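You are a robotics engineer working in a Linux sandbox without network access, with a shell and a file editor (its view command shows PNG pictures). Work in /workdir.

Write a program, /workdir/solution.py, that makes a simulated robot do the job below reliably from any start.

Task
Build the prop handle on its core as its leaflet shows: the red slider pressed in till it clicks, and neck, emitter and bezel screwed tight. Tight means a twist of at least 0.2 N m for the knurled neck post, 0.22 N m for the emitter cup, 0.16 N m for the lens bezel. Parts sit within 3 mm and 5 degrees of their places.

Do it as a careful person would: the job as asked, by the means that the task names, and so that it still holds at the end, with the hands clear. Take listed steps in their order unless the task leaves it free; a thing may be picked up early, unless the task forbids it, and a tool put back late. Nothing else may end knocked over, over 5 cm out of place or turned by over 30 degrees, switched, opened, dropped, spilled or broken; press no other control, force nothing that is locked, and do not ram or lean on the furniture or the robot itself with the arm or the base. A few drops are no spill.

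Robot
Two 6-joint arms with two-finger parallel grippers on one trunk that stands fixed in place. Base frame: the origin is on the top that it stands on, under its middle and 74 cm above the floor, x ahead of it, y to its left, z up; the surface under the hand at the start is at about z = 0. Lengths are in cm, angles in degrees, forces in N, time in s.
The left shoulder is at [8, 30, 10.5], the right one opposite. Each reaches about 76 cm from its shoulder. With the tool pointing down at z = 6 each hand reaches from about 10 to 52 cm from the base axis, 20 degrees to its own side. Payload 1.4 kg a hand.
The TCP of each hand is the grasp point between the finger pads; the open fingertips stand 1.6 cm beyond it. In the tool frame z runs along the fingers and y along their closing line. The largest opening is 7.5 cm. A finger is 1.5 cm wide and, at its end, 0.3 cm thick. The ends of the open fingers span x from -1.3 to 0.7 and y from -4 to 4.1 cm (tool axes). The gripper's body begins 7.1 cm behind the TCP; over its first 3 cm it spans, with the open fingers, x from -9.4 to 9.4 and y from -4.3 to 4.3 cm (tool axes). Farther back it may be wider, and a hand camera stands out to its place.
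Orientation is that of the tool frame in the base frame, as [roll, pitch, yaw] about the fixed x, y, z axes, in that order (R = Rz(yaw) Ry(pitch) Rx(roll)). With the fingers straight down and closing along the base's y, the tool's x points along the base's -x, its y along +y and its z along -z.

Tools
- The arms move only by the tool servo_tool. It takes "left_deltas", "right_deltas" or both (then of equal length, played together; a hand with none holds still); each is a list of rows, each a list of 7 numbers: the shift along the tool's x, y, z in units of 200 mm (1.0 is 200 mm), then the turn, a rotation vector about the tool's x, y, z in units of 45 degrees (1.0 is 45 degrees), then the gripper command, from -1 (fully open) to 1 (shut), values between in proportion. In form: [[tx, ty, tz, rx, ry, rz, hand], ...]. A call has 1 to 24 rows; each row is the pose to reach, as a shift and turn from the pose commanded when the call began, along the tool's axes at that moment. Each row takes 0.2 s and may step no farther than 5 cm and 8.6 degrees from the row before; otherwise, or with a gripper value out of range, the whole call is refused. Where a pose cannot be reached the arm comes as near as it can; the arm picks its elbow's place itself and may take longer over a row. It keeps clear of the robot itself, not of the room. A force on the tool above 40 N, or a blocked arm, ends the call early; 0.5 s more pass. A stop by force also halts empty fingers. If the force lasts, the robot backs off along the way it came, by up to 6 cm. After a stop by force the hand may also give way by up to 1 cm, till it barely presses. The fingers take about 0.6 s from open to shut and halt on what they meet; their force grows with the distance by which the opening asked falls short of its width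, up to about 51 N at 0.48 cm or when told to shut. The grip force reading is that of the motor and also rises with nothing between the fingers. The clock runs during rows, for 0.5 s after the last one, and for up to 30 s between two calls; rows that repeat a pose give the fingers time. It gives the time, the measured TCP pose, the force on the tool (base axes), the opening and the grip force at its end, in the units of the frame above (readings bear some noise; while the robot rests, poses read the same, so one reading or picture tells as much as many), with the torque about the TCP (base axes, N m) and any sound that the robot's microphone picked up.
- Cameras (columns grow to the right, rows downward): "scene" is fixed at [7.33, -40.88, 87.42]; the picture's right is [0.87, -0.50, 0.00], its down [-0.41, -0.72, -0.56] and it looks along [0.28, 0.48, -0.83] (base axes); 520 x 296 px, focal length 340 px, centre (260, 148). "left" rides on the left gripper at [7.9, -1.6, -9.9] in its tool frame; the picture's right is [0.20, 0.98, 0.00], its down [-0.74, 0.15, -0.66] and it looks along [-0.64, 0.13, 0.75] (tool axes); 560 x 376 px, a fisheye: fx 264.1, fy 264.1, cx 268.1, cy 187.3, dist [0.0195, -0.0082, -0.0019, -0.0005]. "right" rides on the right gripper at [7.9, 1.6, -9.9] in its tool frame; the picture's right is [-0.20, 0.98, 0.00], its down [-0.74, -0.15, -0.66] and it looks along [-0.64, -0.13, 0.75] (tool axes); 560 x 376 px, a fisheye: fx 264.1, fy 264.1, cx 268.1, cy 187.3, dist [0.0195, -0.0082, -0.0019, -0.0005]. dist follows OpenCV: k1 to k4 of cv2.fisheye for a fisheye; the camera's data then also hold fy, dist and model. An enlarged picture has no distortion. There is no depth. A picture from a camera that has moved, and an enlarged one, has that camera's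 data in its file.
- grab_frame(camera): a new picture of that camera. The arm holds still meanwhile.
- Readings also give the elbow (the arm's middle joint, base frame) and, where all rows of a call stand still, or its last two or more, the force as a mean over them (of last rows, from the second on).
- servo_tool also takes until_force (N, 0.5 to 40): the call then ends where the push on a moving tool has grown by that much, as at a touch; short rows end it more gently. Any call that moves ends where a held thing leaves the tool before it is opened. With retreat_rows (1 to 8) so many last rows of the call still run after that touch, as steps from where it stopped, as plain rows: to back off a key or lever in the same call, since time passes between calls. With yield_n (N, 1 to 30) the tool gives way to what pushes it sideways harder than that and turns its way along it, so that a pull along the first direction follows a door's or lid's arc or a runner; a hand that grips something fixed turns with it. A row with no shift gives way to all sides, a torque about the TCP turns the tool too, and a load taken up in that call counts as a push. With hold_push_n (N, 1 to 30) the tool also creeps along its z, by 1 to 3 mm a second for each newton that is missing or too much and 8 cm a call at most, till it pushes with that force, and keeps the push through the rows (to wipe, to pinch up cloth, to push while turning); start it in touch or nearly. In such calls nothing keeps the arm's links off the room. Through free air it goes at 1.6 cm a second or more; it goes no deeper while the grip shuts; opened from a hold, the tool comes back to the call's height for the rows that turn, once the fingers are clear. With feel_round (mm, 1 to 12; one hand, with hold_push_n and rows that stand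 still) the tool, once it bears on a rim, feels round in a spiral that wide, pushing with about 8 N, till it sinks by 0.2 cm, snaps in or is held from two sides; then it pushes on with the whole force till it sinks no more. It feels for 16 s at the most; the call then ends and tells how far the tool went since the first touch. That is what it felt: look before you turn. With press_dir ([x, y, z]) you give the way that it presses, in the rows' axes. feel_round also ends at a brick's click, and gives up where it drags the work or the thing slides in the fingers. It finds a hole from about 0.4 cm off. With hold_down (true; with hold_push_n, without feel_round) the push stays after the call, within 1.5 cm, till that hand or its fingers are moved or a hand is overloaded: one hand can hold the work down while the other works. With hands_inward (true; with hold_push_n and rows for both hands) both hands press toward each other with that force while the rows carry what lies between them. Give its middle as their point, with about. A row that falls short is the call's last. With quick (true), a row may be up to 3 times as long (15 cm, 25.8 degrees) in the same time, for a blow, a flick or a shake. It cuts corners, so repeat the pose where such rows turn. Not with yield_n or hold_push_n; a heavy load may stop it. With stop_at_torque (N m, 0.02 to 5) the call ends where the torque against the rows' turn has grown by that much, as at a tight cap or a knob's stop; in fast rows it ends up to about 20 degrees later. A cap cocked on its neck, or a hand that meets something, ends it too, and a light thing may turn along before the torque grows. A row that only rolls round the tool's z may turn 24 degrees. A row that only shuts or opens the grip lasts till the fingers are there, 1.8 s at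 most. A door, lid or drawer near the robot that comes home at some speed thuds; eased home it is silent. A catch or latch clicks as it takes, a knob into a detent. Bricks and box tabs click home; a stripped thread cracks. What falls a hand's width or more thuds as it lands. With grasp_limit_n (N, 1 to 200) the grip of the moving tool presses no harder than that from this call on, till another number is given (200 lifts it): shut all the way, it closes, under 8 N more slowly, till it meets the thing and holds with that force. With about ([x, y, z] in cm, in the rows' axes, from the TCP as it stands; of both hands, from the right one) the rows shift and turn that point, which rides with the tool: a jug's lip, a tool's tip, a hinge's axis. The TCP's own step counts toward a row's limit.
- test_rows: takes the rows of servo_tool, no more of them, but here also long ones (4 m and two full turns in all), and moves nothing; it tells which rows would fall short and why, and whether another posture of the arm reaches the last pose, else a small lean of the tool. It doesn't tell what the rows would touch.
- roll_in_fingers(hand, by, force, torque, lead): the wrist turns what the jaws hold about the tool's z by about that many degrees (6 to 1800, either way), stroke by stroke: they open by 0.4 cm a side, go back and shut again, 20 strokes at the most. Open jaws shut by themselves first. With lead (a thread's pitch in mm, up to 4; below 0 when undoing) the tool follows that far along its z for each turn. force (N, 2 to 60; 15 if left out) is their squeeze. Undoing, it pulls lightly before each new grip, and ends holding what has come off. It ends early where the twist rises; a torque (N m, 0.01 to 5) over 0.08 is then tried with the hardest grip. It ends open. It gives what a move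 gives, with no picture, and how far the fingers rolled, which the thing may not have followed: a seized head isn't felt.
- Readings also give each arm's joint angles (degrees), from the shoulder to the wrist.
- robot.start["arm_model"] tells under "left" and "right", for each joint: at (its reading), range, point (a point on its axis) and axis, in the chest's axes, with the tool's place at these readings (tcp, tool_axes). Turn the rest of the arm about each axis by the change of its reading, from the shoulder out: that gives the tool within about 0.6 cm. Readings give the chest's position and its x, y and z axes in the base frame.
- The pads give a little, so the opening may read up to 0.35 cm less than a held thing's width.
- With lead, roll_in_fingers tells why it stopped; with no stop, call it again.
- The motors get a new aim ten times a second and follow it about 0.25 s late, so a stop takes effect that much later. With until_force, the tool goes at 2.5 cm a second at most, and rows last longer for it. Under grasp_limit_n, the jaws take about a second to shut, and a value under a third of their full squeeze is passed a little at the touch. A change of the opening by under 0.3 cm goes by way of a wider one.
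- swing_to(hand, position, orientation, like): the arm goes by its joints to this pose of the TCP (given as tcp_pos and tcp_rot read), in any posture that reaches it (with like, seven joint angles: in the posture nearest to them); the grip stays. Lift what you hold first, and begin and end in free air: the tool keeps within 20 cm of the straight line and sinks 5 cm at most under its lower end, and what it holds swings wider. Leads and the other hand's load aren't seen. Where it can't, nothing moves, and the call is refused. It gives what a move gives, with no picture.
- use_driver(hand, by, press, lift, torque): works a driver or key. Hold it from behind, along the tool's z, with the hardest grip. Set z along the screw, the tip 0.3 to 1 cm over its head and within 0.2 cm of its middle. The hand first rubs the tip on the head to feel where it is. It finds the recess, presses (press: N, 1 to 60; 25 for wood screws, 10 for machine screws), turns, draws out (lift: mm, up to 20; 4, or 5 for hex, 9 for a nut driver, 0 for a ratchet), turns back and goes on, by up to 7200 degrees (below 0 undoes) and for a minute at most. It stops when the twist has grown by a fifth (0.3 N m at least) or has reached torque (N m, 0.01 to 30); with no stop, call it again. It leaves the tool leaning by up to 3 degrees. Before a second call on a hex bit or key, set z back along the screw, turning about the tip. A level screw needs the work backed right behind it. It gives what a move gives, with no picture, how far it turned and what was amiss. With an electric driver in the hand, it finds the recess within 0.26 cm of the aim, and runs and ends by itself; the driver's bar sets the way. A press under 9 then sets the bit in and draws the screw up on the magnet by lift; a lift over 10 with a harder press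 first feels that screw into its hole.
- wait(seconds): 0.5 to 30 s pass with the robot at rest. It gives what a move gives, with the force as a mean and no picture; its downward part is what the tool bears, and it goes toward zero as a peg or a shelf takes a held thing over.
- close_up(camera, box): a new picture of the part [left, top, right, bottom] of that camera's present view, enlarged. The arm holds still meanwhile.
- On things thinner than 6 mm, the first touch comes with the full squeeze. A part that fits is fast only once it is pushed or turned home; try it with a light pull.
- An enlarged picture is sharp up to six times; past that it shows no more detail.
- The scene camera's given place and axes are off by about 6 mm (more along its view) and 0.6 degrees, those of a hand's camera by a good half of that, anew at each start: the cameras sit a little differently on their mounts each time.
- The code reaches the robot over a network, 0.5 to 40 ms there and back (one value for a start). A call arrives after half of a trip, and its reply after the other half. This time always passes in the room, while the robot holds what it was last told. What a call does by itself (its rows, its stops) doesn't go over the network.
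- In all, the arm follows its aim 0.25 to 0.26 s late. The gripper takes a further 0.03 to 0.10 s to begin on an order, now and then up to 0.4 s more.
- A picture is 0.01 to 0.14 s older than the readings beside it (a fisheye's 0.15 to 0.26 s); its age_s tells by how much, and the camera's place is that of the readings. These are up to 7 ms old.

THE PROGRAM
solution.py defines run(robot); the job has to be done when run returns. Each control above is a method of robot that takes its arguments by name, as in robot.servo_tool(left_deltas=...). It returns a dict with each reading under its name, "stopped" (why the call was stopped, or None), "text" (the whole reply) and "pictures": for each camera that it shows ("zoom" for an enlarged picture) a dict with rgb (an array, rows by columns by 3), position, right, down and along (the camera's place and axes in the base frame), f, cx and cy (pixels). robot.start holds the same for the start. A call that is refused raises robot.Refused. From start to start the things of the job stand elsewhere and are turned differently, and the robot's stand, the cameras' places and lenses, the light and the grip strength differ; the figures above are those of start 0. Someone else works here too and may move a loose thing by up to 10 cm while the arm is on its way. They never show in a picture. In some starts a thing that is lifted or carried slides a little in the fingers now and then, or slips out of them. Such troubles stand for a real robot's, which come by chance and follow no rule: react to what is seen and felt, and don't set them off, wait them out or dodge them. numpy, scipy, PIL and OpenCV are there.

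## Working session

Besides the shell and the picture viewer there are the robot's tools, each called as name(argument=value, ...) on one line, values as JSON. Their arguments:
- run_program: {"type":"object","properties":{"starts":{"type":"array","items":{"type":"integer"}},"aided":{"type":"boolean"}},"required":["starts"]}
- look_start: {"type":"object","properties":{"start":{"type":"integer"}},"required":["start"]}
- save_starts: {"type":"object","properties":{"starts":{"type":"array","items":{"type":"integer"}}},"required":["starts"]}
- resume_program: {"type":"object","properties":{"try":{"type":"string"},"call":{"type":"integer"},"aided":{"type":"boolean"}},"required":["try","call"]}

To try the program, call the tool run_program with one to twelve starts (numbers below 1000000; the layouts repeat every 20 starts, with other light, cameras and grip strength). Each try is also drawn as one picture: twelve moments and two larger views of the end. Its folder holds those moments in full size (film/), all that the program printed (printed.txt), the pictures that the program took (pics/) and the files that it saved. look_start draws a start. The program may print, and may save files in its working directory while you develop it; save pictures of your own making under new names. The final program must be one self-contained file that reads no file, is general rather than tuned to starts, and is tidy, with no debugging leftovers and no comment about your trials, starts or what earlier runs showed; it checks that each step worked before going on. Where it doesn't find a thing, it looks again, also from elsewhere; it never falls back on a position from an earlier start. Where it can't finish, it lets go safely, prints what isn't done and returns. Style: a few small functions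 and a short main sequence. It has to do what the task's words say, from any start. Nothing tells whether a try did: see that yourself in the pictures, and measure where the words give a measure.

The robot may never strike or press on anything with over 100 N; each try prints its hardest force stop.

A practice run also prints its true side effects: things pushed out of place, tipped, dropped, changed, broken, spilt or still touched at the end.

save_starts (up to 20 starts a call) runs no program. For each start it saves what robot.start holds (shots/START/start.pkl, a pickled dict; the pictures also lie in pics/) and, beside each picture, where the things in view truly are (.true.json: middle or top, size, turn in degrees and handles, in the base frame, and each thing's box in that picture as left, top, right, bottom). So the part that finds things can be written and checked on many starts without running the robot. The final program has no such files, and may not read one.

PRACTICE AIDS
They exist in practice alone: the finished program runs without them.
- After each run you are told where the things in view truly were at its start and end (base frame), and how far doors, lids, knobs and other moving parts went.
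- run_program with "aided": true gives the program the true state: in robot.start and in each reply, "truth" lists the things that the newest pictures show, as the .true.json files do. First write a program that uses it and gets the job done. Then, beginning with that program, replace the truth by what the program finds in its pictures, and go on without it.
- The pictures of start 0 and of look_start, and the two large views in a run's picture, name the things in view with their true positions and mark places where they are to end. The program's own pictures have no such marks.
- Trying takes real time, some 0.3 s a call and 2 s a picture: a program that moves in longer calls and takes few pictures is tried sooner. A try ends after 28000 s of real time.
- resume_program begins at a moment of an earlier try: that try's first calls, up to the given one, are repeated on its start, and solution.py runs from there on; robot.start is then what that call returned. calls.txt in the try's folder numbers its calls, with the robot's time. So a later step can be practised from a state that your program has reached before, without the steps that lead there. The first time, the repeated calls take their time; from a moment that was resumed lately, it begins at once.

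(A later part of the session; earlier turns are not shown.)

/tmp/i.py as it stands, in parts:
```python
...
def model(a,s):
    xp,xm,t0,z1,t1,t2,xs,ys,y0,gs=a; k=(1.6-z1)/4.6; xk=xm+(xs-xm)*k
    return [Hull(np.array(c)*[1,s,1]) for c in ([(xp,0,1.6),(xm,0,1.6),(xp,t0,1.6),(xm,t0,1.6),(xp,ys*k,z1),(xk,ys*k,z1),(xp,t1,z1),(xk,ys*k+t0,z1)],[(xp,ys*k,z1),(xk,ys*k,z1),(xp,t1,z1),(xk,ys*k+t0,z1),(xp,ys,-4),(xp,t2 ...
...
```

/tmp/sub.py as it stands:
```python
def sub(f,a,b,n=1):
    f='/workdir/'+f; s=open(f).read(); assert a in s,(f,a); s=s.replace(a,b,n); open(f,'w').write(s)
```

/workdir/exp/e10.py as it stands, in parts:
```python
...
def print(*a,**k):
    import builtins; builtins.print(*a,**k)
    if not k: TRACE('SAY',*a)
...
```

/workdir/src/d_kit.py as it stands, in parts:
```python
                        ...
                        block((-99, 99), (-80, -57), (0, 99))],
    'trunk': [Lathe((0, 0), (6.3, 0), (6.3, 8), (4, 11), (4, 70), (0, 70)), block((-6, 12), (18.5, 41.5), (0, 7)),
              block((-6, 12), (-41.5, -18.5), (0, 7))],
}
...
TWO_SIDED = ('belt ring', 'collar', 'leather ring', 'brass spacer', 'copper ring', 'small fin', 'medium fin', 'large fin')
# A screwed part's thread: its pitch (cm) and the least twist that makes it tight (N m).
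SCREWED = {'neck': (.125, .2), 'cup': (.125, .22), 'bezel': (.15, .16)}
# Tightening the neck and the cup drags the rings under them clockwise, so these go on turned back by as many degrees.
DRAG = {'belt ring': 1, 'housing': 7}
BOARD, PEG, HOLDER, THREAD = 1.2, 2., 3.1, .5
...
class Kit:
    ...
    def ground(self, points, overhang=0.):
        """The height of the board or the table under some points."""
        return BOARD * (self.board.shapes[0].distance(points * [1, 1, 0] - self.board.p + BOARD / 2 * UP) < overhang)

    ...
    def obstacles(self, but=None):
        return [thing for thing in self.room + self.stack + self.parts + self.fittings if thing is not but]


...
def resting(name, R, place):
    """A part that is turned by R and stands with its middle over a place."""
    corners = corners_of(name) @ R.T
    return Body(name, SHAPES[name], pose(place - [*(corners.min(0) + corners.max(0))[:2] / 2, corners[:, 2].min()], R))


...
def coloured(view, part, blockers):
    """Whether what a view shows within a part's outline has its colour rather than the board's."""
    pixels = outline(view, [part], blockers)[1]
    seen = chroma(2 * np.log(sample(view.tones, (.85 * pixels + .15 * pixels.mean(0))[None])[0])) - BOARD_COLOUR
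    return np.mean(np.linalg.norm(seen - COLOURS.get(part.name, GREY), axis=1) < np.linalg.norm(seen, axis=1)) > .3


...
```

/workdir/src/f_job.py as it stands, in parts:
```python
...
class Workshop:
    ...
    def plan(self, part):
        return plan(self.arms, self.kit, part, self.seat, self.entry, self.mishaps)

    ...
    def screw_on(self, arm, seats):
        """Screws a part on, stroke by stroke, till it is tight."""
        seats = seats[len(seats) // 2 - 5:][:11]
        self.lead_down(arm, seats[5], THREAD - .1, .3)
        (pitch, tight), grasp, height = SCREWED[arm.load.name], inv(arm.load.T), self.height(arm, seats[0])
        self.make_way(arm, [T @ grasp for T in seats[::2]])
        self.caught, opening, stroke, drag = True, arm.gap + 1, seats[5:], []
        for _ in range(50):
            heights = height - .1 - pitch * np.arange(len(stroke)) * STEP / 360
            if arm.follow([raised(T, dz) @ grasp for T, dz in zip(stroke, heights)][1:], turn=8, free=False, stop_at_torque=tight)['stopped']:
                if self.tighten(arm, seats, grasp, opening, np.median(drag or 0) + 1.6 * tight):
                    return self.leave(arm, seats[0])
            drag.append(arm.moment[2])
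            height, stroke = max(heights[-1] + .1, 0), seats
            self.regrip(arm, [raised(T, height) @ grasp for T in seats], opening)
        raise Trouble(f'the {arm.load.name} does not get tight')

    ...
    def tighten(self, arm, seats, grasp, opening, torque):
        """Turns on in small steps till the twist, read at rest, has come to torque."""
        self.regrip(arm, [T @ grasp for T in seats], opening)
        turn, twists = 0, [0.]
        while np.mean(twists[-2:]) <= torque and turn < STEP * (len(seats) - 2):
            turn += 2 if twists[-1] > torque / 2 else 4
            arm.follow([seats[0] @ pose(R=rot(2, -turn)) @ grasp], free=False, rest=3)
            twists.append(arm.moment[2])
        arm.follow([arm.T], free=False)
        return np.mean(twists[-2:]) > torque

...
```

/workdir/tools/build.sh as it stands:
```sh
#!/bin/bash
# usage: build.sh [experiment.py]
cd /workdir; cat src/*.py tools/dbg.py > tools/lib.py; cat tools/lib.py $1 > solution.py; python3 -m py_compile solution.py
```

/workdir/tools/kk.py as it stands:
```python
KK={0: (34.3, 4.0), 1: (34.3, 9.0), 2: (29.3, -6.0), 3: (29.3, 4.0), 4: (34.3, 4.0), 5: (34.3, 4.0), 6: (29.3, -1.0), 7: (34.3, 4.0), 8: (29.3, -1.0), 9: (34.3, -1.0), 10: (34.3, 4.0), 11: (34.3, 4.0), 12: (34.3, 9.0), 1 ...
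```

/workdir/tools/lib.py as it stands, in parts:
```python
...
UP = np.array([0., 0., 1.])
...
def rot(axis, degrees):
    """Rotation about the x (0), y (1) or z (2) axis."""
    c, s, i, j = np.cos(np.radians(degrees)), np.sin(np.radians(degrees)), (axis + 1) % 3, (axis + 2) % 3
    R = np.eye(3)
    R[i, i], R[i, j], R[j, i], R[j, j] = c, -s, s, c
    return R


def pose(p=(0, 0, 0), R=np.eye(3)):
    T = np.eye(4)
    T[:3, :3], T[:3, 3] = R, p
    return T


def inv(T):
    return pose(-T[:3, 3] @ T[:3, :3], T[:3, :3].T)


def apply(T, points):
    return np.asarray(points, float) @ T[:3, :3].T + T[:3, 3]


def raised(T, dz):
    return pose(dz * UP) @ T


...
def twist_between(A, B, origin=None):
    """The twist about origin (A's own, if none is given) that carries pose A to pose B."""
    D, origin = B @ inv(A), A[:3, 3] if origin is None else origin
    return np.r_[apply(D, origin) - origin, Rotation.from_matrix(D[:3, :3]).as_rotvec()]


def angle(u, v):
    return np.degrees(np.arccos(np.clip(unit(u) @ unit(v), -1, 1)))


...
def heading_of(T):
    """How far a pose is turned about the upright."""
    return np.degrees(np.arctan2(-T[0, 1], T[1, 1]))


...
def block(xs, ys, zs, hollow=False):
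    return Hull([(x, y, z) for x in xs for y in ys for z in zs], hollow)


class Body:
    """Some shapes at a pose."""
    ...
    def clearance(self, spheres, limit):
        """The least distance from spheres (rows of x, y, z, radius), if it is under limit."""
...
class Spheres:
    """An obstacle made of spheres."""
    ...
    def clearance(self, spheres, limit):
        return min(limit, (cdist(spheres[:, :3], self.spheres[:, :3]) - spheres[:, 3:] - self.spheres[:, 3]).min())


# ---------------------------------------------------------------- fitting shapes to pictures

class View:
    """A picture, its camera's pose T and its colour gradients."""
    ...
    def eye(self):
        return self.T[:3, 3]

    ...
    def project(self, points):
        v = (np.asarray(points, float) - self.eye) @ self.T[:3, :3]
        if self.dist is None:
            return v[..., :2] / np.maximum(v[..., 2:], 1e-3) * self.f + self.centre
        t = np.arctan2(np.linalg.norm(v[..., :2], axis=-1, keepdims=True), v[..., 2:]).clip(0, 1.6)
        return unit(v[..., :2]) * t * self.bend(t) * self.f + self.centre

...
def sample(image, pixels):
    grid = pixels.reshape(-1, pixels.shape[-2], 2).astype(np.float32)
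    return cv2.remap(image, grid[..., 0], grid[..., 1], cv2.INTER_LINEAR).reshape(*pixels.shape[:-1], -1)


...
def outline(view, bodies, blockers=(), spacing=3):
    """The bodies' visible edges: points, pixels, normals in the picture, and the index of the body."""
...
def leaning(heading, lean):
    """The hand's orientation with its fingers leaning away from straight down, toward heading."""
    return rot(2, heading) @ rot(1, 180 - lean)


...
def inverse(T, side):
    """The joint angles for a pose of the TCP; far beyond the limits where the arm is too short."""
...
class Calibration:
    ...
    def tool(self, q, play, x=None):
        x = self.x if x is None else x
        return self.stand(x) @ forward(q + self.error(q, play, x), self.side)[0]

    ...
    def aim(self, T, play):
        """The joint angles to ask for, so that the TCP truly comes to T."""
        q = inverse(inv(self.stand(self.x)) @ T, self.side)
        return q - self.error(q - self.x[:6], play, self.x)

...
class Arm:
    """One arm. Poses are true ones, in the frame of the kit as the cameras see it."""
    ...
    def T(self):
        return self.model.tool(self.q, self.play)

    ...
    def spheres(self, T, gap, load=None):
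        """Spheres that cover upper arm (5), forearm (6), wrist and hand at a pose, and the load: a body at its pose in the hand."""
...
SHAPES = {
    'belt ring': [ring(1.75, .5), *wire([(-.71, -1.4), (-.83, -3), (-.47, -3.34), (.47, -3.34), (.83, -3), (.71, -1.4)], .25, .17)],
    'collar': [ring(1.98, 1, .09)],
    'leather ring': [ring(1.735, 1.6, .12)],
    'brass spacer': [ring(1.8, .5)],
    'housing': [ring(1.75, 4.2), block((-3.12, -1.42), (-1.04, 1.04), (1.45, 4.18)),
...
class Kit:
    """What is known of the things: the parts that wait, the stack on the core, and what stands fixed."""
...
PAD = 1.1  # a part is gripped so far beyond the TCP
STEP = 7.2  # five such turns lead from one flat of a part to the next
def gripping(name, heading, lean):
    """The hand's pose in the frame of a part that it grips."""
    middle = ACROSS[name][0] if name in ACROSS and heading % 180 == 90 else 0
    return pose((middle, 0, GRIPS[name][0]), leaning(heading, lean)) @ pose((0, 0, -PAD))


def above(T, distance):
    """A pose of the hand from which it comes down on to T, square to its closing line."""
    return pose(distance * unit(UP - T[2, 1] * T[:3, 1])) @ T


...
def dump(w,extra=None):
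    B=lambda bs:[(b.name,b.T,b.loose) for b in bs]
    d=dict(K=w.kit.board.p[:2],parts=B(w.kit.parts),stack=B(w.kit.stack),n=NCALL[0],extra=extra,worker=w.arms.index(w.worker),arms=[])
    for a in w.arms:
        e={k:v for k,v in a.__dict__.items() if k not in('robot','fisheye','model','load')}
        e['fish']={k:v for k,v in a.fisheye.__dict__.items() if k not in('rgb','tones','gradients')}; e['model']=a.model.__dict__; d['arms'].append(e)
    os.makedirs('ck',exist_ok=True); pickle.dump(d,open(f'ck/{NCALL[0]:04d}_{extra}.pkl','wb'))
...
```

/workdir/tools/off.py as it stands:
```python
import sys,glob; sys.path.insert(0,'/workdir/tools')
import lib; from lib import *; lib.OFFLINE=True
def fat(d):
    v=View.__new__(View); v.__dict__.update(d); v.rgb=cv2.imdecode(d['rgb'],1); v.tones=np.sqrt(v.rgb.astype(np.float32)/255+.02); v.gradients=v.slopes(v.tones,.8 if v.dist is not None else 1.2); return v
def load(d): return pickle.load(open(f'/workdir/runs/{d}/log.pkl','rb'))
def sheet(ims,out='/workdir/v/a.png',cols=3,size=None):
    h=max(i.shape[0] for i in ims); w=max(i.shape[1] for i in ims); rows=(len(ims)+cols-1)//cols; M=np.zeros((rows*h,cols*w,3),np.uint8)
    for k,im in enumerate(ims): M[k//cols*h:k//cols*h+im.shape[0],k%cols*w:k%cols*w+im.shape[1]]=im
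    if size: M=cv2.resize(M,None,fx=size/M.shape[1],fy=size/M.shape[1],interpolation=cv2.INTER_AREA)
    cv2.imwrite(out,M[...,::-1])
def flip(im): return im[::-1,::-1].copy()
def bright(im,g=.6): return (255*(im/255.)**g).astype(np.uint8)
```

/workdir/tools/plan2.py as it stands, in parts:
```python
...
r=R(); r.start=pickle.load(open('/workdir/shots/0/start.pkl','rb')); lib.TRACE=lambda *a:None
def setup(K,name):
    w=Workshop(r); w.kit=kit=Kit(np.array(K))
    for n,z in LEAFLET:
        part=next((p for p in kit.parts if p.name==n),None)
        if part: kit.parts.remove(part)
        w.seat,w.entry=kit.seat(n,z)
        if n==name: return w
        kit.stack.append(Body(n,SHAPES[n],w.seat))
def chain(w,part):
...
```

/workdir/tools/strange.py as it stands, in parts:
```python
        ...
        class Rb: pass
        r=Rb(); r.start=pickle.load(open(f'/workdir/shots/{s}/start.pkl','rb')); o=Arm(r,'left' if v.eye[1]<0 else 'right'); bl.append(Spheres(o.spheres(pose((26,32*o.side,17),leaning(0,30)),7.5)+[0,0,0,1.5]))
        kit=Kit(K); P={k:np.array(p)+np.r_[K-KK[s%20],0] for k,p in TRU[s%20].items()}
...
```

View /workdir/v/a.png

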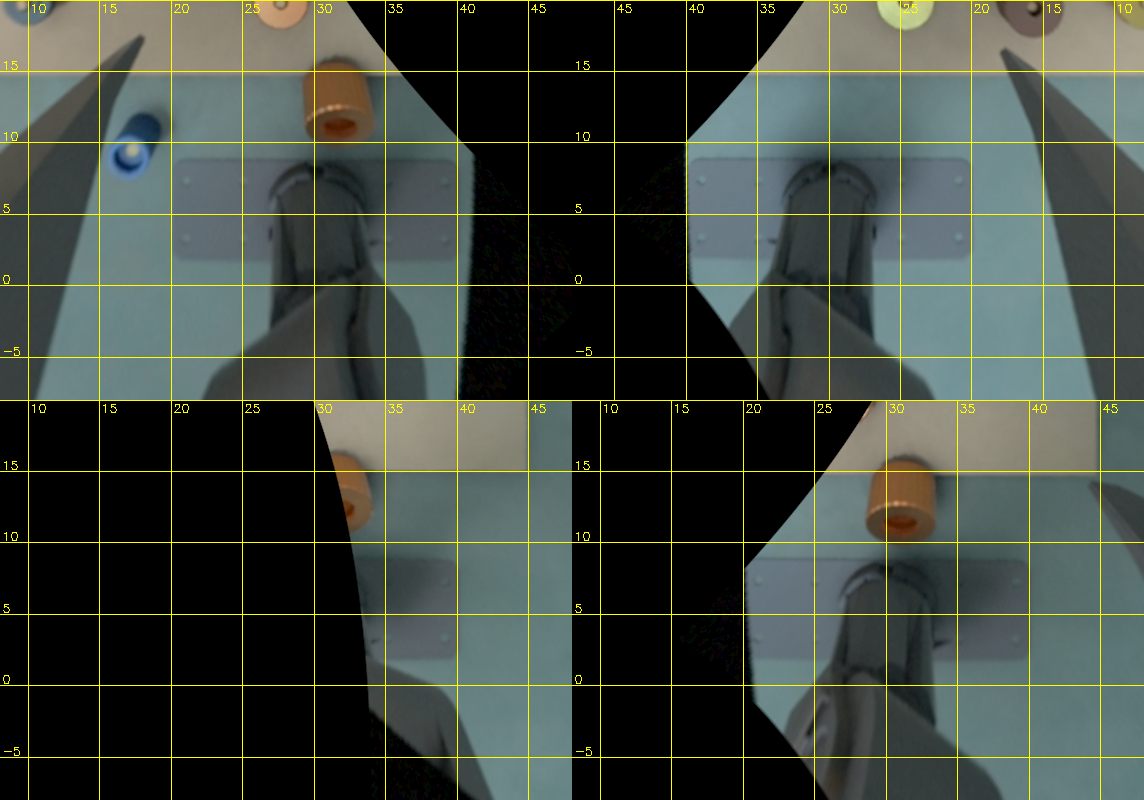

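```bash
cd /workdir; export OMP_NUM_THREADS=1 OPENBLAS_NUM_THREADS=1; cat > /tmp/ed.py <<'EOF'
import sys; sys.path.insert(0,'/tmp')
from sub import sub
sub('src/d_kit.py','''(0, 70)), block((-6, 12), (18.5, 41.5), (0, 7)),
              block((-6, 12), (-41.5, -18.5), (0, 7))],''','''(0, 70)),
              *(block((1.5, 10.3), (y - width, y + width), (0, height)) for y in (-30, 30) for width, height in ((10.8, 1.2), (4.5, 8)))],''')
sub('src/d_kit.py','''    pixels = outline(view, [part], blockers)[1]
    seen =''','''    pixels = outline(view, [part], blockers)[1]
    if not len(pixels):
        return False
    seen =''')
sub('src/d_kit.py','''# A screwed part's thread: its pitch (cm) and the least twist that makes it tight (N m).
SCREWED = {'neck': (.125, .2), 'cup': (.125, .22), 'bezel': (.15, .16)}''','''# A screwed part's pitch (cm), the least twist that makes it tight (N m), and the step (degrees) by which it is tightened.
SCREWED = {'neck': (.125, .2, 4), 'cup': (.125, .22, 4), 'bezel': (.15, .16, 3)}''')
sub('src/d_kit.py',"DRAG = {'belt ring': 1, 'housing': 7}","DRAG = {'belt ring': 1, 'housing': 8.5}")
sub('src/d_kit.py',"# Tightening the neck and the cup drags the rings under them clockwise, so these go on turned back by as many degrees.","# Tightening drags the rings on the core clockwise, so these go on turned back by as many degrees.")
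sub('src/f_job.py',"(pitch, tight), grasp, height = SCREWED","(pitch, tight, _), grasp, height = SCREWED")
sub('src/f_job.py','''        turn, twists = 0, [0.]
        while np.mean(twists[-2:]) <= torque and turn < STEP * (len(seats) - 2):
            turn += 2 if twists[-1] > torque / 2 else 4
''','''        turn, twists = 0, [0.]
        while np.mean(twists[-2:]) <= torque and turn < STEP * (len(seats) - 2):
            turn += SCREWED[arm.load.name][2]
''')
EOF
python3 /tmp/ed.py; tools/build.sh exp/e10.py; cat > /tmp/pg.py <<'EOF'
import sys; sys.path.insert(0,'/workdir/tools'); sys.argv=sys.argv[:1]
from plan2 import *
# map of plannable upright places near the robot
for K,n in (((29.3,-6.),'bezel'),((29.3,-1),'lamp')):
    w=setup(K,n); print(K,n)
    for x in (20,17,14,13,12,11,10):
        row=''
        for y in range(12,-48,-2):
            c=np.array([x,y,0.]); c[2]=w.kit.ground(c)
            if not all(o.clearance(np.array([[*c+2.3*UP,2.1]]),0)>=0 for o in w.kit.obstacles(w.kit.board)): row+='#'; continue
            way=w.plan(resting(n,np.eye(3),c)); row+=way[0].name[0] if way else '.'
        print(x,row,flush=True)
EOF
timeout 550 python3 /tmp/pg.py
```

```text
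(29.3, -6.0) bezel
20 #ll##rrrrrrrrr##rrllll##lrrrrr
17 lllllrrrrrrrrrrrllllllll...rrr
14 lllllrrrrrrrrrrlllll........rr
13 lllllrrrrrrrrrllllll.........r
12 llllllrrrrrrrrl#############.r
11 llllllrrrrrrrrl#############.r
10 lllllllrrrrrrrl#############.r
(29.3, -1) lamp
20 l#lllllrrrrr#rrrrrr##lllrrrrrr
17 lllllllrrrrrrrrrllllllllll.rrr
14 lllllllrrrrrrrrllllllll.....rr
13 lllllllrrrrrrrllllll........rr
12 lllllllrrrrrrrr#############rr
11 lllllllrrrrrrrl#############.r
10 lllllllrrrrrrrl#############.r
```

```bash
cd /workdir; export OMP_NUM_THREADS=1 OPENBLAS_NUM_THREADS=1; cat > /tmp/pg.py <<'EOF'
import sys; sys.path.insert(0,'/workdir/tools'); A=sys.argv[1:]; sys.argv=sys.argv[:1]
from plan2 import *
for K,n in [(((29.3,-6.),'bezel'),((29.3,-1),'lamp'))[int(A[0])]]:
    w=setup(K,n); print(K,n)
    for x in (17,14,12.6):
        for y in range(-20,-46,-4):
            c=np.array([x,y,0.]); c[2]=w.kit.ground(c)
            if not all(o.clearance(np.array([[*c+2.3*UP,2.1]]),0)>=0 for o in w.kit.obstacles(w.kit.board)): continue
            t=time.time(); print(x,y,chain(w,resting(n,np.eye(3),c)),round(time.time()-t),flush=True)
EOF
timeout 550 python3 /tmp/pg.py 0 > /tmp/o0 & timeout 550 python3 /tmp/pg.py 1 > /tmp/o1; wait; cat /tmp/o0 /tmp/o1
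```

```text
(29.3, -6.0) bezel
17 -20 ['OK l lean 45 slant 45'] 0
17 -24 ['OK l lean 45 slant 45'] 0
17 -28 ['OK l lean 45 slant 45'] 0
17 -32 ['OK l lean 45 slant 45'] 0
17 -36 ['NO GRASP'] 1
17 -40 ['NO GRASP'] 1
17 -44 ['OK r lean 40 slant 40'] 0
14 -20 ['OK l lean 45 slant 45'] 0
14 -24 ['OK l lean 45 slant 45'] 0
14 -28 ['NO GRASP'] 1
14 -32 ['NO GRASP'] 1
14 -36 ['NO GRASP'] 1
14 -40 ['NO GRASP'] 1
14 -44 ['OK r lean 40 slant 40'] 0
12.6 -20 ['OK l lean 45 slant 45'] 0
12.6 -24 ['OK l lean 45 slant 45'] 0
12.6 -28 ['NO GRASP'] 1
12.6 -32 ['NO GRASP'] 1
12.6 -36 ['NO GRASP'] 1
12.6 -40 ['NO GRASP'] 1
12.6 -44 ['NO GRASP'] 1
(29.3, -1) lamp
17 -20 ['OK l lean 40 slant 40'] 0
17 -24 ['OK l lean 40 slant 40'] 0
17 -28 ['OK l lean 40 slant 40'] 0
17 -32 ['OK l lean 45 slant 45'] 0
17 -36 ['OK l lean 55 slant 55'] 0
17 -40 ['NO GRASP'] 1
17 -44 ['OK r lean 40 slant 40'] 0
14 -20 ['OK l lean 40 slant 40'] 0
14 -24 ['OK l lean 40 slant 40'] 0
14 -28 ['OK l lean 45 slant 45'] 0
14 -32 ['OK l lean 45 slant 45'] 0
14 -36 ['NO GRASP'] 1
14 -40 ['NO GRASP'] 1
14 -44 ['OK r lean 40 slant 40'] 0
12.6 -20 ['OK l lean 40 slant 40'] 0
12.6 -24 ['OK l lean 40 slant 40'] 0
12.6 -28 ['NO GRASP'] 1
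12.6 -32 ['NO GRASP'] 1
12.6 -36 ['NO GRASP'] 1
12.6 -40 ['NO GRASP'] 1
12.6 -44 ['OK r lean 40 slant 40'] 0
```

```bash
cd /workdir; export OMP_NUM_THREADS=1 OPENBLAS_NUM_THREADS=1; ls runs/034_start66/ck | tail -3; cat > /tmp/pg.py <<'EOF'
import sys; sys.path.insert(0,'/workdir/tools'); A=sys.argv[1:]; sys.argv=sys.argv[:1]
from plan2 import *
d=pickle.load(open(glob.glob('/workdir/runs/034_start66/ck/*lamp*')[0],'rb'))
w=setup(d['K'],'bezel'); T=[T for n,T,_ in d['parts'] if n=='bezel'][0]; part=Body('bezel',SHAPES['bezel'],T); print(T,d['K'])
print(chain(w,part))
kit=w.kit
for arm in w.arms:
  res=[]
  for heading,lean in product(range(-180,180,9),range(-90,91,15)):
    g=gripping('bezel',heading,lean); G=T@g
    slant=angle(G[:3,2],-UP)
    if abs(G[2,1])<.4 and slant<75:
        room=min(arm.room(above(G,h)) for h in (0,2,5))
        if room>0:
            cl={o.name:min(o.clearance(arm.spheres(above(G,h),5.85)[4:],2.) for h in (0.15,2,5)) for o in kit.room}
            selfc=min(Spheres(arm.spheres(above(G,h),5.85)[:4]).clearance(arm.spheres(above(G,h),5.85)[11:],2.) for h in (0.15,2,5))
            res.append((min(selfc,*cl.values()),heading,lean,round(heading_of(G)),round(slant),round(room),round(selfc,1),{k:round(v,1) for k,v in cl.items() if v<.5},arm.model.aim(G,0).round()))
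  print(arm.name,len(res))
  for r_ in sorted(res,key=lambda r:-r[0])[:10]: print('  ',r_[1:])
EOF
timeout 550 python3 /tmp/pg.py
```

```text
0656_large.pkl
0683_cup.pkl
0811_lamp.pkl
[[ -0.88  -0.15  -0.45  14.86]
 [  0.17  -0.99   0.01 -31.19]
 [ -0.44  -0.07   0.89   0.96]
 [  0.     0.     0.     1.  ]] [28.78 -1.04]
['l>[38. 45.] t90', 'l>[38. 45.] t90', 'l>[38. 45.] t90', 'l>[41. 45.] t90', 'l>[35. 45.] t90', 'l>[44. 45.] t90', 'LOOP']
left 22
   (-135, -60, 32, 41, 13, 2.0, {'board': np.float64(0.5)}, array([ 70.,  65.,  39.,  50.,  56., 104.]))
   (-126, -45, 41, 31, 2, 2.0, {'trunk': np.float64(0.1)}, array([ 75.,  54.,  55.,  41.,  74., 115.]))
   (-126, -60, 41, 44, 3, 2.0, {'board': np.float64(0.2), 'trunk': np.float64(0.0)}, array([ 71.,  54.,  65.,  27.,  59., 114.]))
   (45, 75, -148, 55, 18, 2.0, {'board': np.float64(-0.4)}, array([ 73.,  60.,  44.,  42.,  43., -68.]))
   (54, 60, -139, 44, 26, 2.0, {'trunk': np.float64(-0.8)}, array([ 78.,  54.,  53.,  36.,  63., -59.]))
   (63, 60, -130, 48, 42, 2.0, {'trunk': np.float64(-1.1)}, array([ 79.,  47.,  67.,  20.,  68., -50.]))
   (54, 75, -139, 58, 42, 2.0, {'board': np.float64(-1.1), 'table and walls': np.float64(0.1), 'trunk': np.float64(-0.1)}, array([ 74.,  50.,  67.,  18.,  48., -57.]))
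   (72, 60, -120, 52, 51, 2.0, {'trunk': np.float64(-1.5)}, array([ 81.,  44.,  77.,   7.,  75., -43.]))
   (-135, -75, 32, 55, 13, 2.0, {'board': np.float64(-1.8), 'table and walls': np.float64(-0.6)}, array([ 67.,  68.,  43.,  41.,  40., 104.]))
   (63, 45, -130, 35, 15, 2.0, {'trunk': np.float64(-1.8)}, array([ 84.,  58.,  43.,  43.,  83., -50.]))
right 100
   (171, -60, -17, 35, 3, np.float64(-2.0), {}, array([-18.,   9., 133.,  73.,  84.,  -5.]))
   (-180, -60, -9, 34, 3, np.float64(-2.1), {}, array([-11.,   8., 133.,  73.,  88.,  -4.]))
   (162, -60, -25, 38, 2, np.float64(-2.1), {}, array([-25.,  10., 133.,  73.,  81.,  -7.]))
   (-171, -60, -1, 33, 3, np.float64(-2.1), {}, array([ -4.,   8., 133.,  72.,  92.,  -2.]))
   (153, -60, -34, 40, 2, np.float64(-2.2), {'board': np.float64(0.5)}, array([-32.,  12., 133.,  73.,  77.,  -8.]))
   (-162, -60, 7, 34, 3, np.float64(-2.3), {}, array([  4.,   8., 134.,  72.,  95.,  -1.]))
   (144, -60, -43, 44, 2, np.float64(-2.3), {'board': np.float64(0.3), 'trunk': np.float64(-0.0)}, array([-39.,  14., 134.,  73.,  74., -10.]))
   (-153, -60, 15, 35, 3, np.float64(-2.5), {}, array([ 11.,   8., 134.,  72.,  99.,   1.]))
   (135, -60, -52, 47, 2, np.float64(-2.5), {'board': np.float64(-0.4), 'trunk': np.float64(-0.6)}, array([-46.,  17., 135.,  73.,  71., -11.]))
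   (-144, -60, 24, 38, 3, np.float64(-2.7), {}, array([ 18.,   9., 135.,  72., 103.,   3.]))
```

```bash
cd /workdir; python3 - <<'EOF'
import json,glob,sys
sys.path.insert(0,'tools')
from kk import KK
for s in range(20):
    d={}
    for ss in (s,s+20):
      for f in glob.glob(f'/workdir/shots/{ss}/**/*.true.json',recursive=True):
        t=json.load(open(f)); t=t['things'] if isinstance(t,dict) and 'things' in t else t
        for x in t:
            if 'bezel' in x['name']: d[ss]=(x['centre'],x.get('tilt'))
    print(s,KK[s],d)
EOF
grep -h "RECOGNISE bezel" runs/0[23]*/trace.txt | grep -v None | head -0; for d in runs/0[23]*; do l=$(grep -h "RECOGNISE bezel" $d/trace.txt 2>/dev/null| grep -v None | head -1 | cut -c1-110); [ -n "$l" ] && echo $d $l; done
```

```text
0 (34.3, 4.0) {}
1 (34.3, 9.0) {}
2 (29.3, -6.0) {}
3 (29.3, 4.0) {}
4 (34.3, 4.0) {}
5 (34.3, 4.0) {}
6 (29.3, -1.0) {}
7 (34.3, 4.0) {}
8 (29.3, -1.0) {}
9 (34.3, -1.0) {}
10 (34.3, 4.0) {}
11 (34.3, 4.0) {}
12 (34.3, 9.0) {}
13 (34.3, 14.0) {}
14 (34.3, 4.0) {}
15 (34.3, 4.0) {}
16 (34.3, -1.0) {}
17 (34.3, 4.0) {}
18 (34.3, 9.0) {}
19 (34.3, -1.0) {}
runs/027_start20 [37] RECOGNISE bezel [ 18.96 -20.11 0.23] (array([ 18.1 , -20.03, 1.28]), 0) cpu 2.7
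runs/027_start22 [44] RECOGNISE bezel [ 14.21 -21.1 0.13] (array([ 13.55, -20.04, 1.36]), 0) cpu 2.3
runs/027_start33 [49] RECOGNISE bezel [ 46.66 -19.63 1.3 ] (array([ 44.11, -19.5 , 2.52]), 0) cpu 2.6
runs/028_start20 [37] RECOGNISE bezel [ 18.95 -20.12 0.22] (array([ 18.1 , -20.07, 1.28]), 0) cpu 2.4
runs/028_start21 [44] RECOGNISE bezel [ 46.18 -30.61 1.3 ] (array([ 43.86, -30.11, 2.51]), 0) cpu 2.7
runs/028_start23 [38] RECOGNISE bezel [ 19.27 -35.37 1.26] (array([ 18.97, -32.93, 2.53]), 0) cpu 2.1
runs/028_start27 [38] RECOGNISE bezel [ 31.19 -30.58 1.3 ] (array([ 29.71, -30.08, 2.52]), 0) cpu 2.5
runs/028_start30 [39] RECOGNISE bezel [ 44.11 -39.11 0.84] (array([ 41.42, -37.72, 2.55]), 0) cpu 2.0
runs/028_start31 [39] RECOGNISE bezel [ 44.62 -32.32 1.3 ] (array([ 42.57, -31.75, 2.55]), 0) cpu 2.7
runs/028_start32 [44] RECOGNISE bezel [ 46.22 -24.71 1.3 ] (array([ 44.24, -24.83, 2.55]), 0) cpu 3.2
runs/028_start35 [38] RECOGNISE bezel [ 51.88 -10.7 1.3 ] (array([ 49.8 , -11.72, 2.55]), 0) cpu 2.5
runs/031_start44 [39] RECOGNISE bezel [ 20.42 -19.6 0.41] (array([ 20.08, -19.32, 1.93]), 19) cpu 5.8
runs/031_start46 [54] RECOGNISE bezel [ 14.53 -33.45 0.27] (array([ 14.83, -31.7 , 2.09]), 23) cpu 6.6
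runs/031_start49 [48] RECOGNISE bezel [ 49.89 -16.16 1.3 ] (array([ 48.45, -16.88, 2.55]), 0) cpu 6.2
runs/031_start53 [48] RECOGNISE bezel [ 44.46 -20.33 1.3 ] (array([ 43.03, -19.79, 2.55]), 0) cpu 7.1
runs/032_start40 [37] RECOGNISE bezel [ 18.77 -20.42 0.1 ] (array([ 18.32, -20.13, 1.35]), 0) cpu 9.4
runs/032_start44 [39] RECOGNISE bezel [ 20.42 -19.6 0.42] (array([ 20.18, -19.42, 2.05]), 26) cpu 9.1
runs/032_start49 [48] RECOGNISE bezel [ 49.91 -16.19 1.3 ] (array([ 48.46, -16.89, 2.55]), 0) cpu 8.3
runs/032_start53 [49] RECOGNISE bezel [ 44.52 -20.29 1.3 ] (array([ 43.04, -19.86, 2.55]), 0) cpu 9.0
runs/033_start60 [37] RECOGNISE bezel [ 18.48 -20.31 0.1 ] (array([ 18.08, -20.14, 1.35]), 0) cpu 10.3
runs/033_start61 [39] RECOGNISE bezel [ 45.47 -31.06 1.28] (array([ 43.55, -30.18, 2.55]), 0) cpu 9.3
runs/033_start62 [40] RECOGNISE bezel [ 14.8 -20.36 0.1 ] (array([ 13.35, -20.45, 1.35]), 0) cpu 7.9
runs/033_start63 [38] RECOGNISE bezel [ 19.45 -34.07 1.3 ] (array([ 19. , -33.02, 2.55]), 0) cpu 9.7
runs/034_start66 [52] RECOGNISE bezel [ 13.51 -33.27 0.1 ] (array([ 14.25, -31.18, 2.17]), 27) cpu 5.6
runs/034_start69 [49] RECOGNISE bezel [ 49.86 -16.99 1.3 ] (array([ 48.62, -17.7 , 2.55]), 0) cpu 7.5
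runs/034_start81 [41] RECOGNISE bezel [ 45.8 -30.68 1.3 ] (array([ 44. , -30.06, 2.55]), 0) cpu 7.1
runs/034_start82 [41] RECOGNISE bezel [ 15.11 -19.85 0.1 ] (array([ 13.4 , -20.1 , 1.35]), 0) cpu 5.9
```

```bash
cd /workdir; export OMP_NUM_THREADS=1 OPENBLAS_NUM_THREADS=1; cat > /tmp/bz.py <<'EOF'
import sys; sys.path.insert(0,'/workdir/tools')
from off import *
from kk import KK
ims=[]
for s in (5,8,14,16,17,18,19,6):
    st=pickle.load(open(f'/workdir/shots/{s}/start.pkl','rb')); kit=Kit(KK[s]); row=[]
    for cam in ('right','scene'):
        v=View(st['pictures'][cam])
        g=np.stack(np.meshgrid(np.arange(56,6,-.2),np.arange(14,-50,-.2),[2],indexing='ij'),-1)[:,:,0]
        im=bright(sample(v.rgb,v.project(g)),.8).copy()
        for x in range(10,56,10):
            r=int((56-x)/.2); cv2.line(im,(0,r),(im.shape[1],r),(255,255,0),1); cv2.putText(im,str(x),(2,r-2),0,.4,(255,255,0))
        for y in range(10,-50,-10):
            c=int((14-y)/.2); cv2.line(im,(c,0),(c,im.shape[0]),(255,255,0),1); cv2.putText(im,str(y),(c+2,12),0,.4,(255,255,0))
        cv2.putText(im,str(s),(20,40),0,.8,(255,0,0),2); ims.append(im)
sheet(ims,cols=4)
EOF
python3 /tmp/bz.py
```

```text
(no output)
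```

View /workdir/v/a.png

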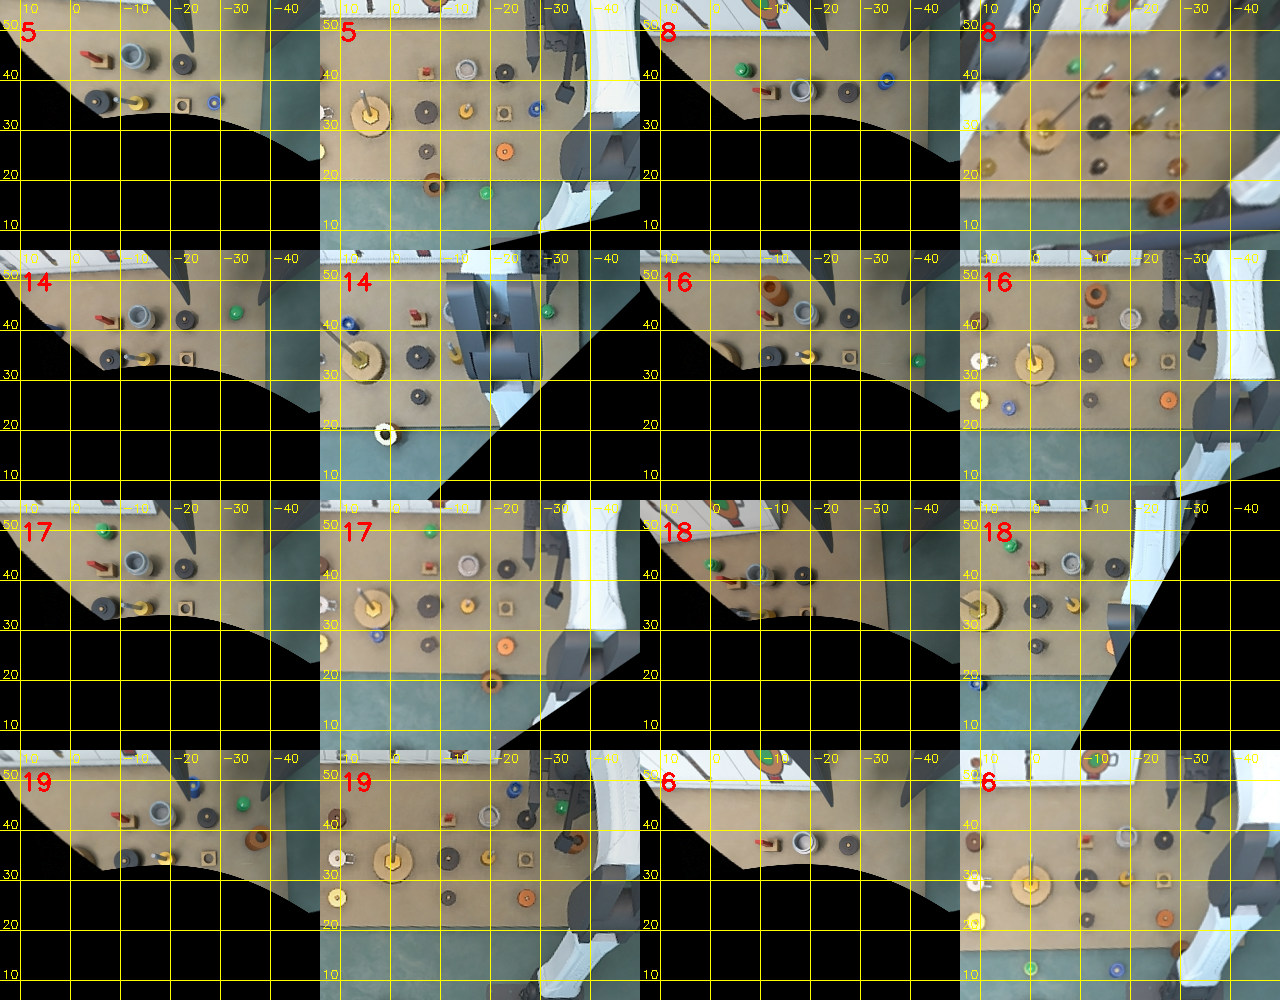

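```bash
cd /workdir; export OMP_NUM_THREADS=1 OPENBLAS_NUM_THREADS=1; cat > /tmp/pg.py <<'EOF'
import sys; sys.path.insert(0,'/workdir/tools'); A=sys.argv[1:]; sys.argv=sys.argv[:1]
from plan2 import *
d=pickle.load(open(glob.glob('/workdir/runs/034_start66/ck/*lamp*')[0],'rb'))
w=setup(d['K'],'bezel'); T=[T for n,T,_ in d['parts'] if n=='bezel'][0]; part=Body('bezel',SHAPES['bezel'],T)
kit=w.kit; P=apply(T,1.9*UP); arm=w.arms[int(A[0])]; res=[]
mast=Body('mast',SHAPES['trunk'][:1],np.eye(4)); bases=Body('bases',SHAPES['trunk'][1:],np.eye(4))
for heading,lean,side in product(range(-180,180,10),range(-70,71,10),range(-30,31,10)):
    G=pose(P,leaning(heading,lean)@rot(0,side))@pose((0,0,-PAD)); off=90-angle(G[:3,1],T[:3,2])
    if abs(off)>26: continue
    way=[G,raised(G,3)]
    room=min(arm.room(g) for g in way)
    if room<3: continue
    S=[arm.spheres(g,5.85) for g in way]
    cl={o.name:min(o.clearance(s[4:],3.) for s in S) for o in [mast,bases,kit.board,kit.room[2]]}
    cl['self']=min(Spheres(s[:4]).clearance(s[11:],3.) for s in S)
    cl['osh']=min(Spheres(np.array([[6,-30*arm.side,10.5,5.],[6,-30*arm.side,16,5.],[6,-30*arm.side,22,5.]])).clearance(s[4:],3.) for s in S)
    res.append((min(min(v+(k in('board','table and walls'))*2 for k,v in cl.items()),3)-5*(min(cl['board'],cl['table and walls'])<-.1),heading,lean,side,round(off),round(room),{k:float(round(v,1)) for k,v in cl.items() if v<2},arm.model.aim(G,0).round(),G))
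print(arm.name,len(res)); res.sort(key=lambda r:-r[0])
for r_ in res[:25]: print('  ',*r_[1:-1])
pickle.dump(res,open(f'/tmp/res{A[0]}.pkl','wb'))
EOF
timeout 550 python3 /tmp/pg.py 0 > /tmp/o0 & timeout 550 python3 /tmp/pg.py 1 > /tmp/o1; wait; cat /tmp/o0 /tmp/o1
```

```text
left 232
   20 -40 20 0 13 {'bases': 1.3, 'board': 0.2, 'table and walls': 1.0, 'osh': 1.3} [ 69.  64.  43.  46.  52. 105.]
   -140 50 -10 -13 17 {'bases': 0.3, 'board': 0.3, 'table and walls': 1.5, 'osh': -0.0} [ 75.  57.  49.  36.  52. -48.]
   -170 40 -30 7 23 {'bases': -0.1, 'board': 1.2, 'table and walls': 0.7, 'osh': 0.1} [ 76.  54.  54.  36.  54. -71.]
   10 -30 30 -12 21 {'bases': 1.7, 'board': -0.0, 'table and walls': 0.6, 'osh': -0.7} [71. 59. 51. 39. 59. 97.]
   -120 50 0 -23 23 {'bases': 0.1, 'board': 0.6, 'table and walls': 1.8, 'osh': -0.9} [ 76.  55.  54.  30.  57. -32.]
   -160 40 -30 4 34 {'bases': -1.0, 'board': 1.2, 'table and walls': 0.7, 'osh': -0.9} [ 78.  49.  64.  24.  61. -60.]
   -130 50 -10 -16 31 {'bases': -0.2, 'board': 0.3, 'table and walls': 1.5, 'osh': -1.0} [ 76.  51.  61.  23.  60. -37.]
   30 -30 20 1 4 {'bases': 1.1, 'board': 0.8, 'table and walls': 1.0, 'osh': -1.2} [ 73.  55.  57.  39.  67. 114.]
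   20 -30 30 -8 10 {'bases': 1.3, 'board': 0.1, 'table and walls': 0.6, 'osh': -1.4} [ 72.  52.  66.  26.  65. 108.]
   -150 40 -20 -4 16 {'bases': -0.6, 'board': 1.4, 'table and walls': 1.0, 'osh': -1.7} [ 78.  56.  49.  39.  62. -56.]
   -170 30 -30 12 20 {'bases': -0.4, 'board': 1.3, 'table and walls': 0.6, 'osh': -1.7} [ 79.  54.  52.  39.  64. -75.]
   -110 50 0 -25 33 {'bases': -0.3, 'board': 0.6, 'table and walls': 1.8, 'osh': -1.8} [ 77.  50.  63.  20.  65. -23.]
   -120 50 -10 -18 39 {'bases': -0.7, 'board': 0.3, 'table and walls': 1.5, 'osh': -2.0} [ 78.  48.  68.  15.  68. -28.]
   -150 40 -30 1 40 {'bases': -1.4, 'board': 1.2, 'table and walls': 0.7, 'osh': -2.1} [ 80.  47.  70.  17.  69. -51.]
   -130 40 -10 -15 5 {'bases': -0.7, 'board': 1.0, 'table and walls': 1.4, 'osh': -2.3} [ 79.  59.  41.  43.  67. -40.]
   -160 30 -30 8 27 {'bases': -1.2, 'board': 1.9, 'table and walls': 0.6, 'osh': -2.6} [ 81.  51.  58.  32.  70. -65.]
   -140 40 -20 -7 26 {'bases': -0.9, 'board': 1.4, 'table and walls': 1.0, 'osh': -2.6} [ 79.  52.  57.  30.  69. -46.]
   10 -20 30 -16 19 {'bases': 2.0, 'board': 0.3, 'table and walls': 0.5, 'osh': -2.7} [73. 58. 50. 41. 69. 94.]
   -180 20 -30 20 10 {'bases': -0.4, 'board': 0.9, 'table and walls': 0.5, 'osh': -2.9} [ 80.  57.  44.  49.  68. -89.]
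   -110 50 -10 -20 43 {'bases': -1.1, 'board': 0.3, 'table and walls': 1.5, 'osh': -2.9} [ 80.  46.  73.  11.  77. -19.]
   30 -20 20 -2 6 {'bases': 0.6, 'board': 1.1, 'table and walls': 1.0, 'osh': -3.1} [ 75.  57.  47.  49.  77. 112.]
   -120 40 -10 -17 16 {'bases': -1.0, 'board': 1.0, 'table and walls': 1.4, 'osh': -3.2} [ 80.  55.  49.  36.  74. -31.]
   -80 40 0 -26 17 {'mast': 0.9, 'bases': -1.6, 'board': 0.7, 'table and walls': 1.9, 'osh': -3.2} [83. 55. 50. 34. 92.  2.]
   -140 40 -30 -1 43 {'mast': 1.8, 'bases': -1.7, 'board': 1.2, 'table and walls': 0.7, 'osh': -3.3} [ 82.  45.  72.  13.  78. -42.]
   -80 50 0 -26 44 {'mast': 1.1, 'bases': -2.1, 'board': 0.6, 'table and walls': 1.8, 'osh': -3.3} [83. 45. 73. 10. 92.  2.]
right 1096
   -20 -40 20 -16 5 {'board': -0.0, 'table and walls': 1.0, 'self': -0.1} [ -1.  18. 129.  76.  97.  15.]
   -20 -40 10 -12 5 {'board': 0.3, 'table and walls': 1.4, 'self': -0.3} [ -8.  16. 130.  75.  92.   9.]
   -10 -40 20 -12 5 {'board': 0.0, 'table and walls': 1.0, 'self': -0.4} [  6.  18. 130.  76.  99.  12.]
   -20 -30 20 -19 7 {'board': 0.1, 'table and walls': 1.0, 'self': -0.7} [  1.   8. 133.  73.  99.  18.]
   -30 -40 10 -17 5 {'bases': 1.7, 'board': 0.2, 'table and walls': 1.4, 'self': -0.8} [-15.  16. 130.  75.  90.  12.]
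   -20 -40 0 -8 6 {'bases': 1.8, 'board': 0.7, 'table and walls': 1.9, 'self': -0.8} [-16.  15. 131.  75.  87.   3.]
   -10 -40 10 -8 6 {'board': 0.4, 'table and walls': 1.4, 'self': -0.8} [ -2.  16. 130.  75.  95.   6.]
   -30 -30 20 -24 7 {'bases': 1.9, 'board': -0.1, 'table and walls': 1.0, 'self': -0.8} [ -5.   9. 133.  73.  97.  21.]
   -30 -40 0 -13 6 {'bases': 1.4, 'board': 0.7, 'table and walls': 1.9, 'self': -0.8} [-22.  14. 131.  74.  85.   6.]
   -30 -30 10 -18 8 {'bases': 1.6, 'board': 0.2, 'table and walls': 1.4, 'self': -0.9} [-13.   5. 134.  72.  91.  15.]
   20 -40 -20 17 4 {'board': -0.0, 'table and walls': 1.0, 'self': -1.0} [ -5.  18. 129.  77.  87. -19.]
   10 -40 -20 13 4 {'board': 0.0, 'table and walls': 1.0, 'self': -1.0} [-12.  18. 129.  76.  84. -16.]
   -20 -30 10 -14 8 {'board': 0.4, 'table and walls': 1.4, 'self': -1.1} [ -7.   5. 134.  72.  93.  11.]
   -10 -40 0 -4 6 {'board': 0.7, 'table and walls': 1.9, 'self': -1.2} [ -9.  15. 130.  75.  90.   0.]
   -30 -30 0 -13 9 {'bases': 1.4, 'board': 0.7, 'table and walls': 1.9, 'self': -1.2} [-22.   3. 136.  71.  86.   7.]
   0 -40 20 -7 6 {'board': 0.0, 'table and walls': 1.0, 'self': -1.2} [ 12.  17. 131.  75. 102.  10.]
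   -30 -40 -10 -8 7 {'bases': 1.1, 'board': 0.7, 'table and walls': 1.4, 'self': -1.2} [-30.  14. 132.  74.  80.  -0.]
   20 -30 -20 20 7 {'board': 0.1, 'table and walls': 1.0, 'self': -1.2} [ -7.   9. 133.  74.  85. -23.]
   -40 -40 10 -21 6 {'bases': 1.3, 'board': 0.2, 'table and walls': 1.4, 'self': -1.2} [-21.  15. 131.  75.  88.  14.]
   0 -40 -20 8 5 {'board': 0.0, 'table and walls': 1.0, 'self': -1.3} [-18.  18. 130.  76.  82. -14.]
   -40 -40 0 -16 7 {'bases': 1.0, 'board': 0.7, 'table and walls': 1.9, 'self': -1.3} [-29.  13. 132.  74.  83.   9.]
   -20 -40 -10 -4 6 {'bases': 1.5, 'board': 0.6, 'table and walls': 1.4, 'self': -1.3} [-24.  15. 131.  74.  82.  -3.]
   20 -40 -10 13 6 {'board': 0.3, 'table and walls': 1.4, 'self': -1.3} [  2.  15. 131.  75.  92. -13.]
   -40 -40 -10 -11 7 {'bases': 0.8, 'board': 0.9, 'table and walls': 1.4, 'self': -1.4} [-37.  13. 134.  73.  78.   2.]
   0 -40 10 -4 6 {'board': 0.4, 'table and walls': 1.4, 'self': -1.4} [  5.  15. 131.  75.  97.   4.]
```

```bash
cd /workdir; cat > exp/e20.py <<'EOF'
def run(robot):
    arm=Arm(robot,'right'); out=[]
    def test(Ts):
        steps=[twist_between(np.eye(4),inv(arm.commanded)@T) for T in Ts]
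        rows=[[*map(float,x[:3]/20),*map(float,np.degrees(x[3:])/45),-.5] for x in steps]
        try: return robot.test_rows(right_deltas=rows)['text']
        except robot.Refused as e: return 'REF '+str(e)
    first=True
    for heading,lean,side in ((0,-15,0),(0,-25,0),(0,-35,0),(0,-42,0),(-20,-35,10),(-40,-35,0),(20,-35,0)):
        for z in (2.6,6):
            line=[]
            for x in (19,17,16,15,14,13,12):
                G=pose((x,-31,z),leaning(heading,lean)@rot(0,side))@pose((0,0,-PAD))
                t=test([pose((8,0,0))@G,G]); q=inverse(G,-1); s=arm.spheres(arm.model.tool(q,0),5.6); c=Spheres(s[:4]).clearance(s[11:],5.)
                out.append((heading,lean,side,z,x,t,q,c))
                if first: print(t); first=False
    pickle.dump(out,open('out.pkl','wb'))
EOF
tools/build.sh exp/e20.py
```

```text
(no output)
```

run_program(starts=[6], aided=true)

```text
start 6: the program ran to its end; ended at 2 s after 98 calls; force stops 0; side effects: none; picture: runs/035_start6/film.png
truly, at the start (base frame, cm): belt ring middle [29.3, 9.1, 2.3], turned -90.0 degrees; ribbed collar middle [37.1, 25.0, 2.5], turned -90.0 degrees; leather grip ring middle [21.5, 17.5, 2.8], turned -90.0 degrees; brass spacer middle [29.3, 32.5, 2.3], turned -90.0 degrees; leather grip ring middle [37.1, 10.0, 2.8], turned -90.0 degrees; brass spacer middle [21.5, 25.0, 2.3], turned -90.0 degrees; leather grip ring middle [29.3, 17.5, 2.8], turned -90.0 degrees; brass spacer middle [21.5, 10.0, 2.3], turned -90.0 degrees; leather grip ring middle [37.1, 17.5, 2.8], turned -90.0 degrees; switch housing middle [28.6, 25.0, 4.1], turned -90.0 degrees; copper ring middle [21.5, -27.6, 2.4], turned -90.0 degrees; small cooling fin middle [21.5, -12.0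, 2.5], turned -90.0 degrees; medium cooling fin middle [37.1, -27.6, 2.5], turned -90.0 degrees; large cooling fin middle [29.3, -12.0, 2.5], turned -90.0 degrees; lamp module middle [11.5, -18.0, 1.2], turned 146.0 degrees; green lens middle [12.2, -0.7, 1.0], turned -77.0 degrees
truly, at the end (base frame, cm): belt ring middle [29.3, 9.1, 2.3], turned -90.0 degrees; ribbed collar middle [37.1, 25.0, 2.5], turned -90.0 degrees; leather grip ring middle [21.5, 17.5, 2.8], turned -90.0 degrees; brass spacer middle [29.3, 32.5, 2.3], turned -90.0 degrees; leather grip ring middle [37.1, 10.0, 2.8], turned -90.0 degrees; brass spacer middle [21.5, 25.0, 2.3], turned -90.0 degrees; leather grip ring middle [29.3, 17.5, 2.8], turned -90.0 degrees; brass spacer middle [21.5, 10.0, 2.3], turned -90.0 degrees; leather grip ring middle [37.1, 17.5, 2.8], turned -90.0 degrees; switch housing middle [28.6, 25.0, 4.1], turned -90.0 degrees; copper ring middle [21.5, -27.6, 2.4], turned -90.0 degrees; small cooling fin middle [21.5, -12.0, 2.5], turned -90.0 degrees; medium cooling fin middle [37.1, -27.6, 2.5], turned -90.0 degrees; large cooling fin middle [29.3, -12.0, 2.5], turned -90.0 degrees; lamp module middle [11.5, -18.0, 1.2], turned 146.0 degrees; green lens middle [12.2, -0.7, 1.0], turned -77.0 degrees
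every row is in reach
```

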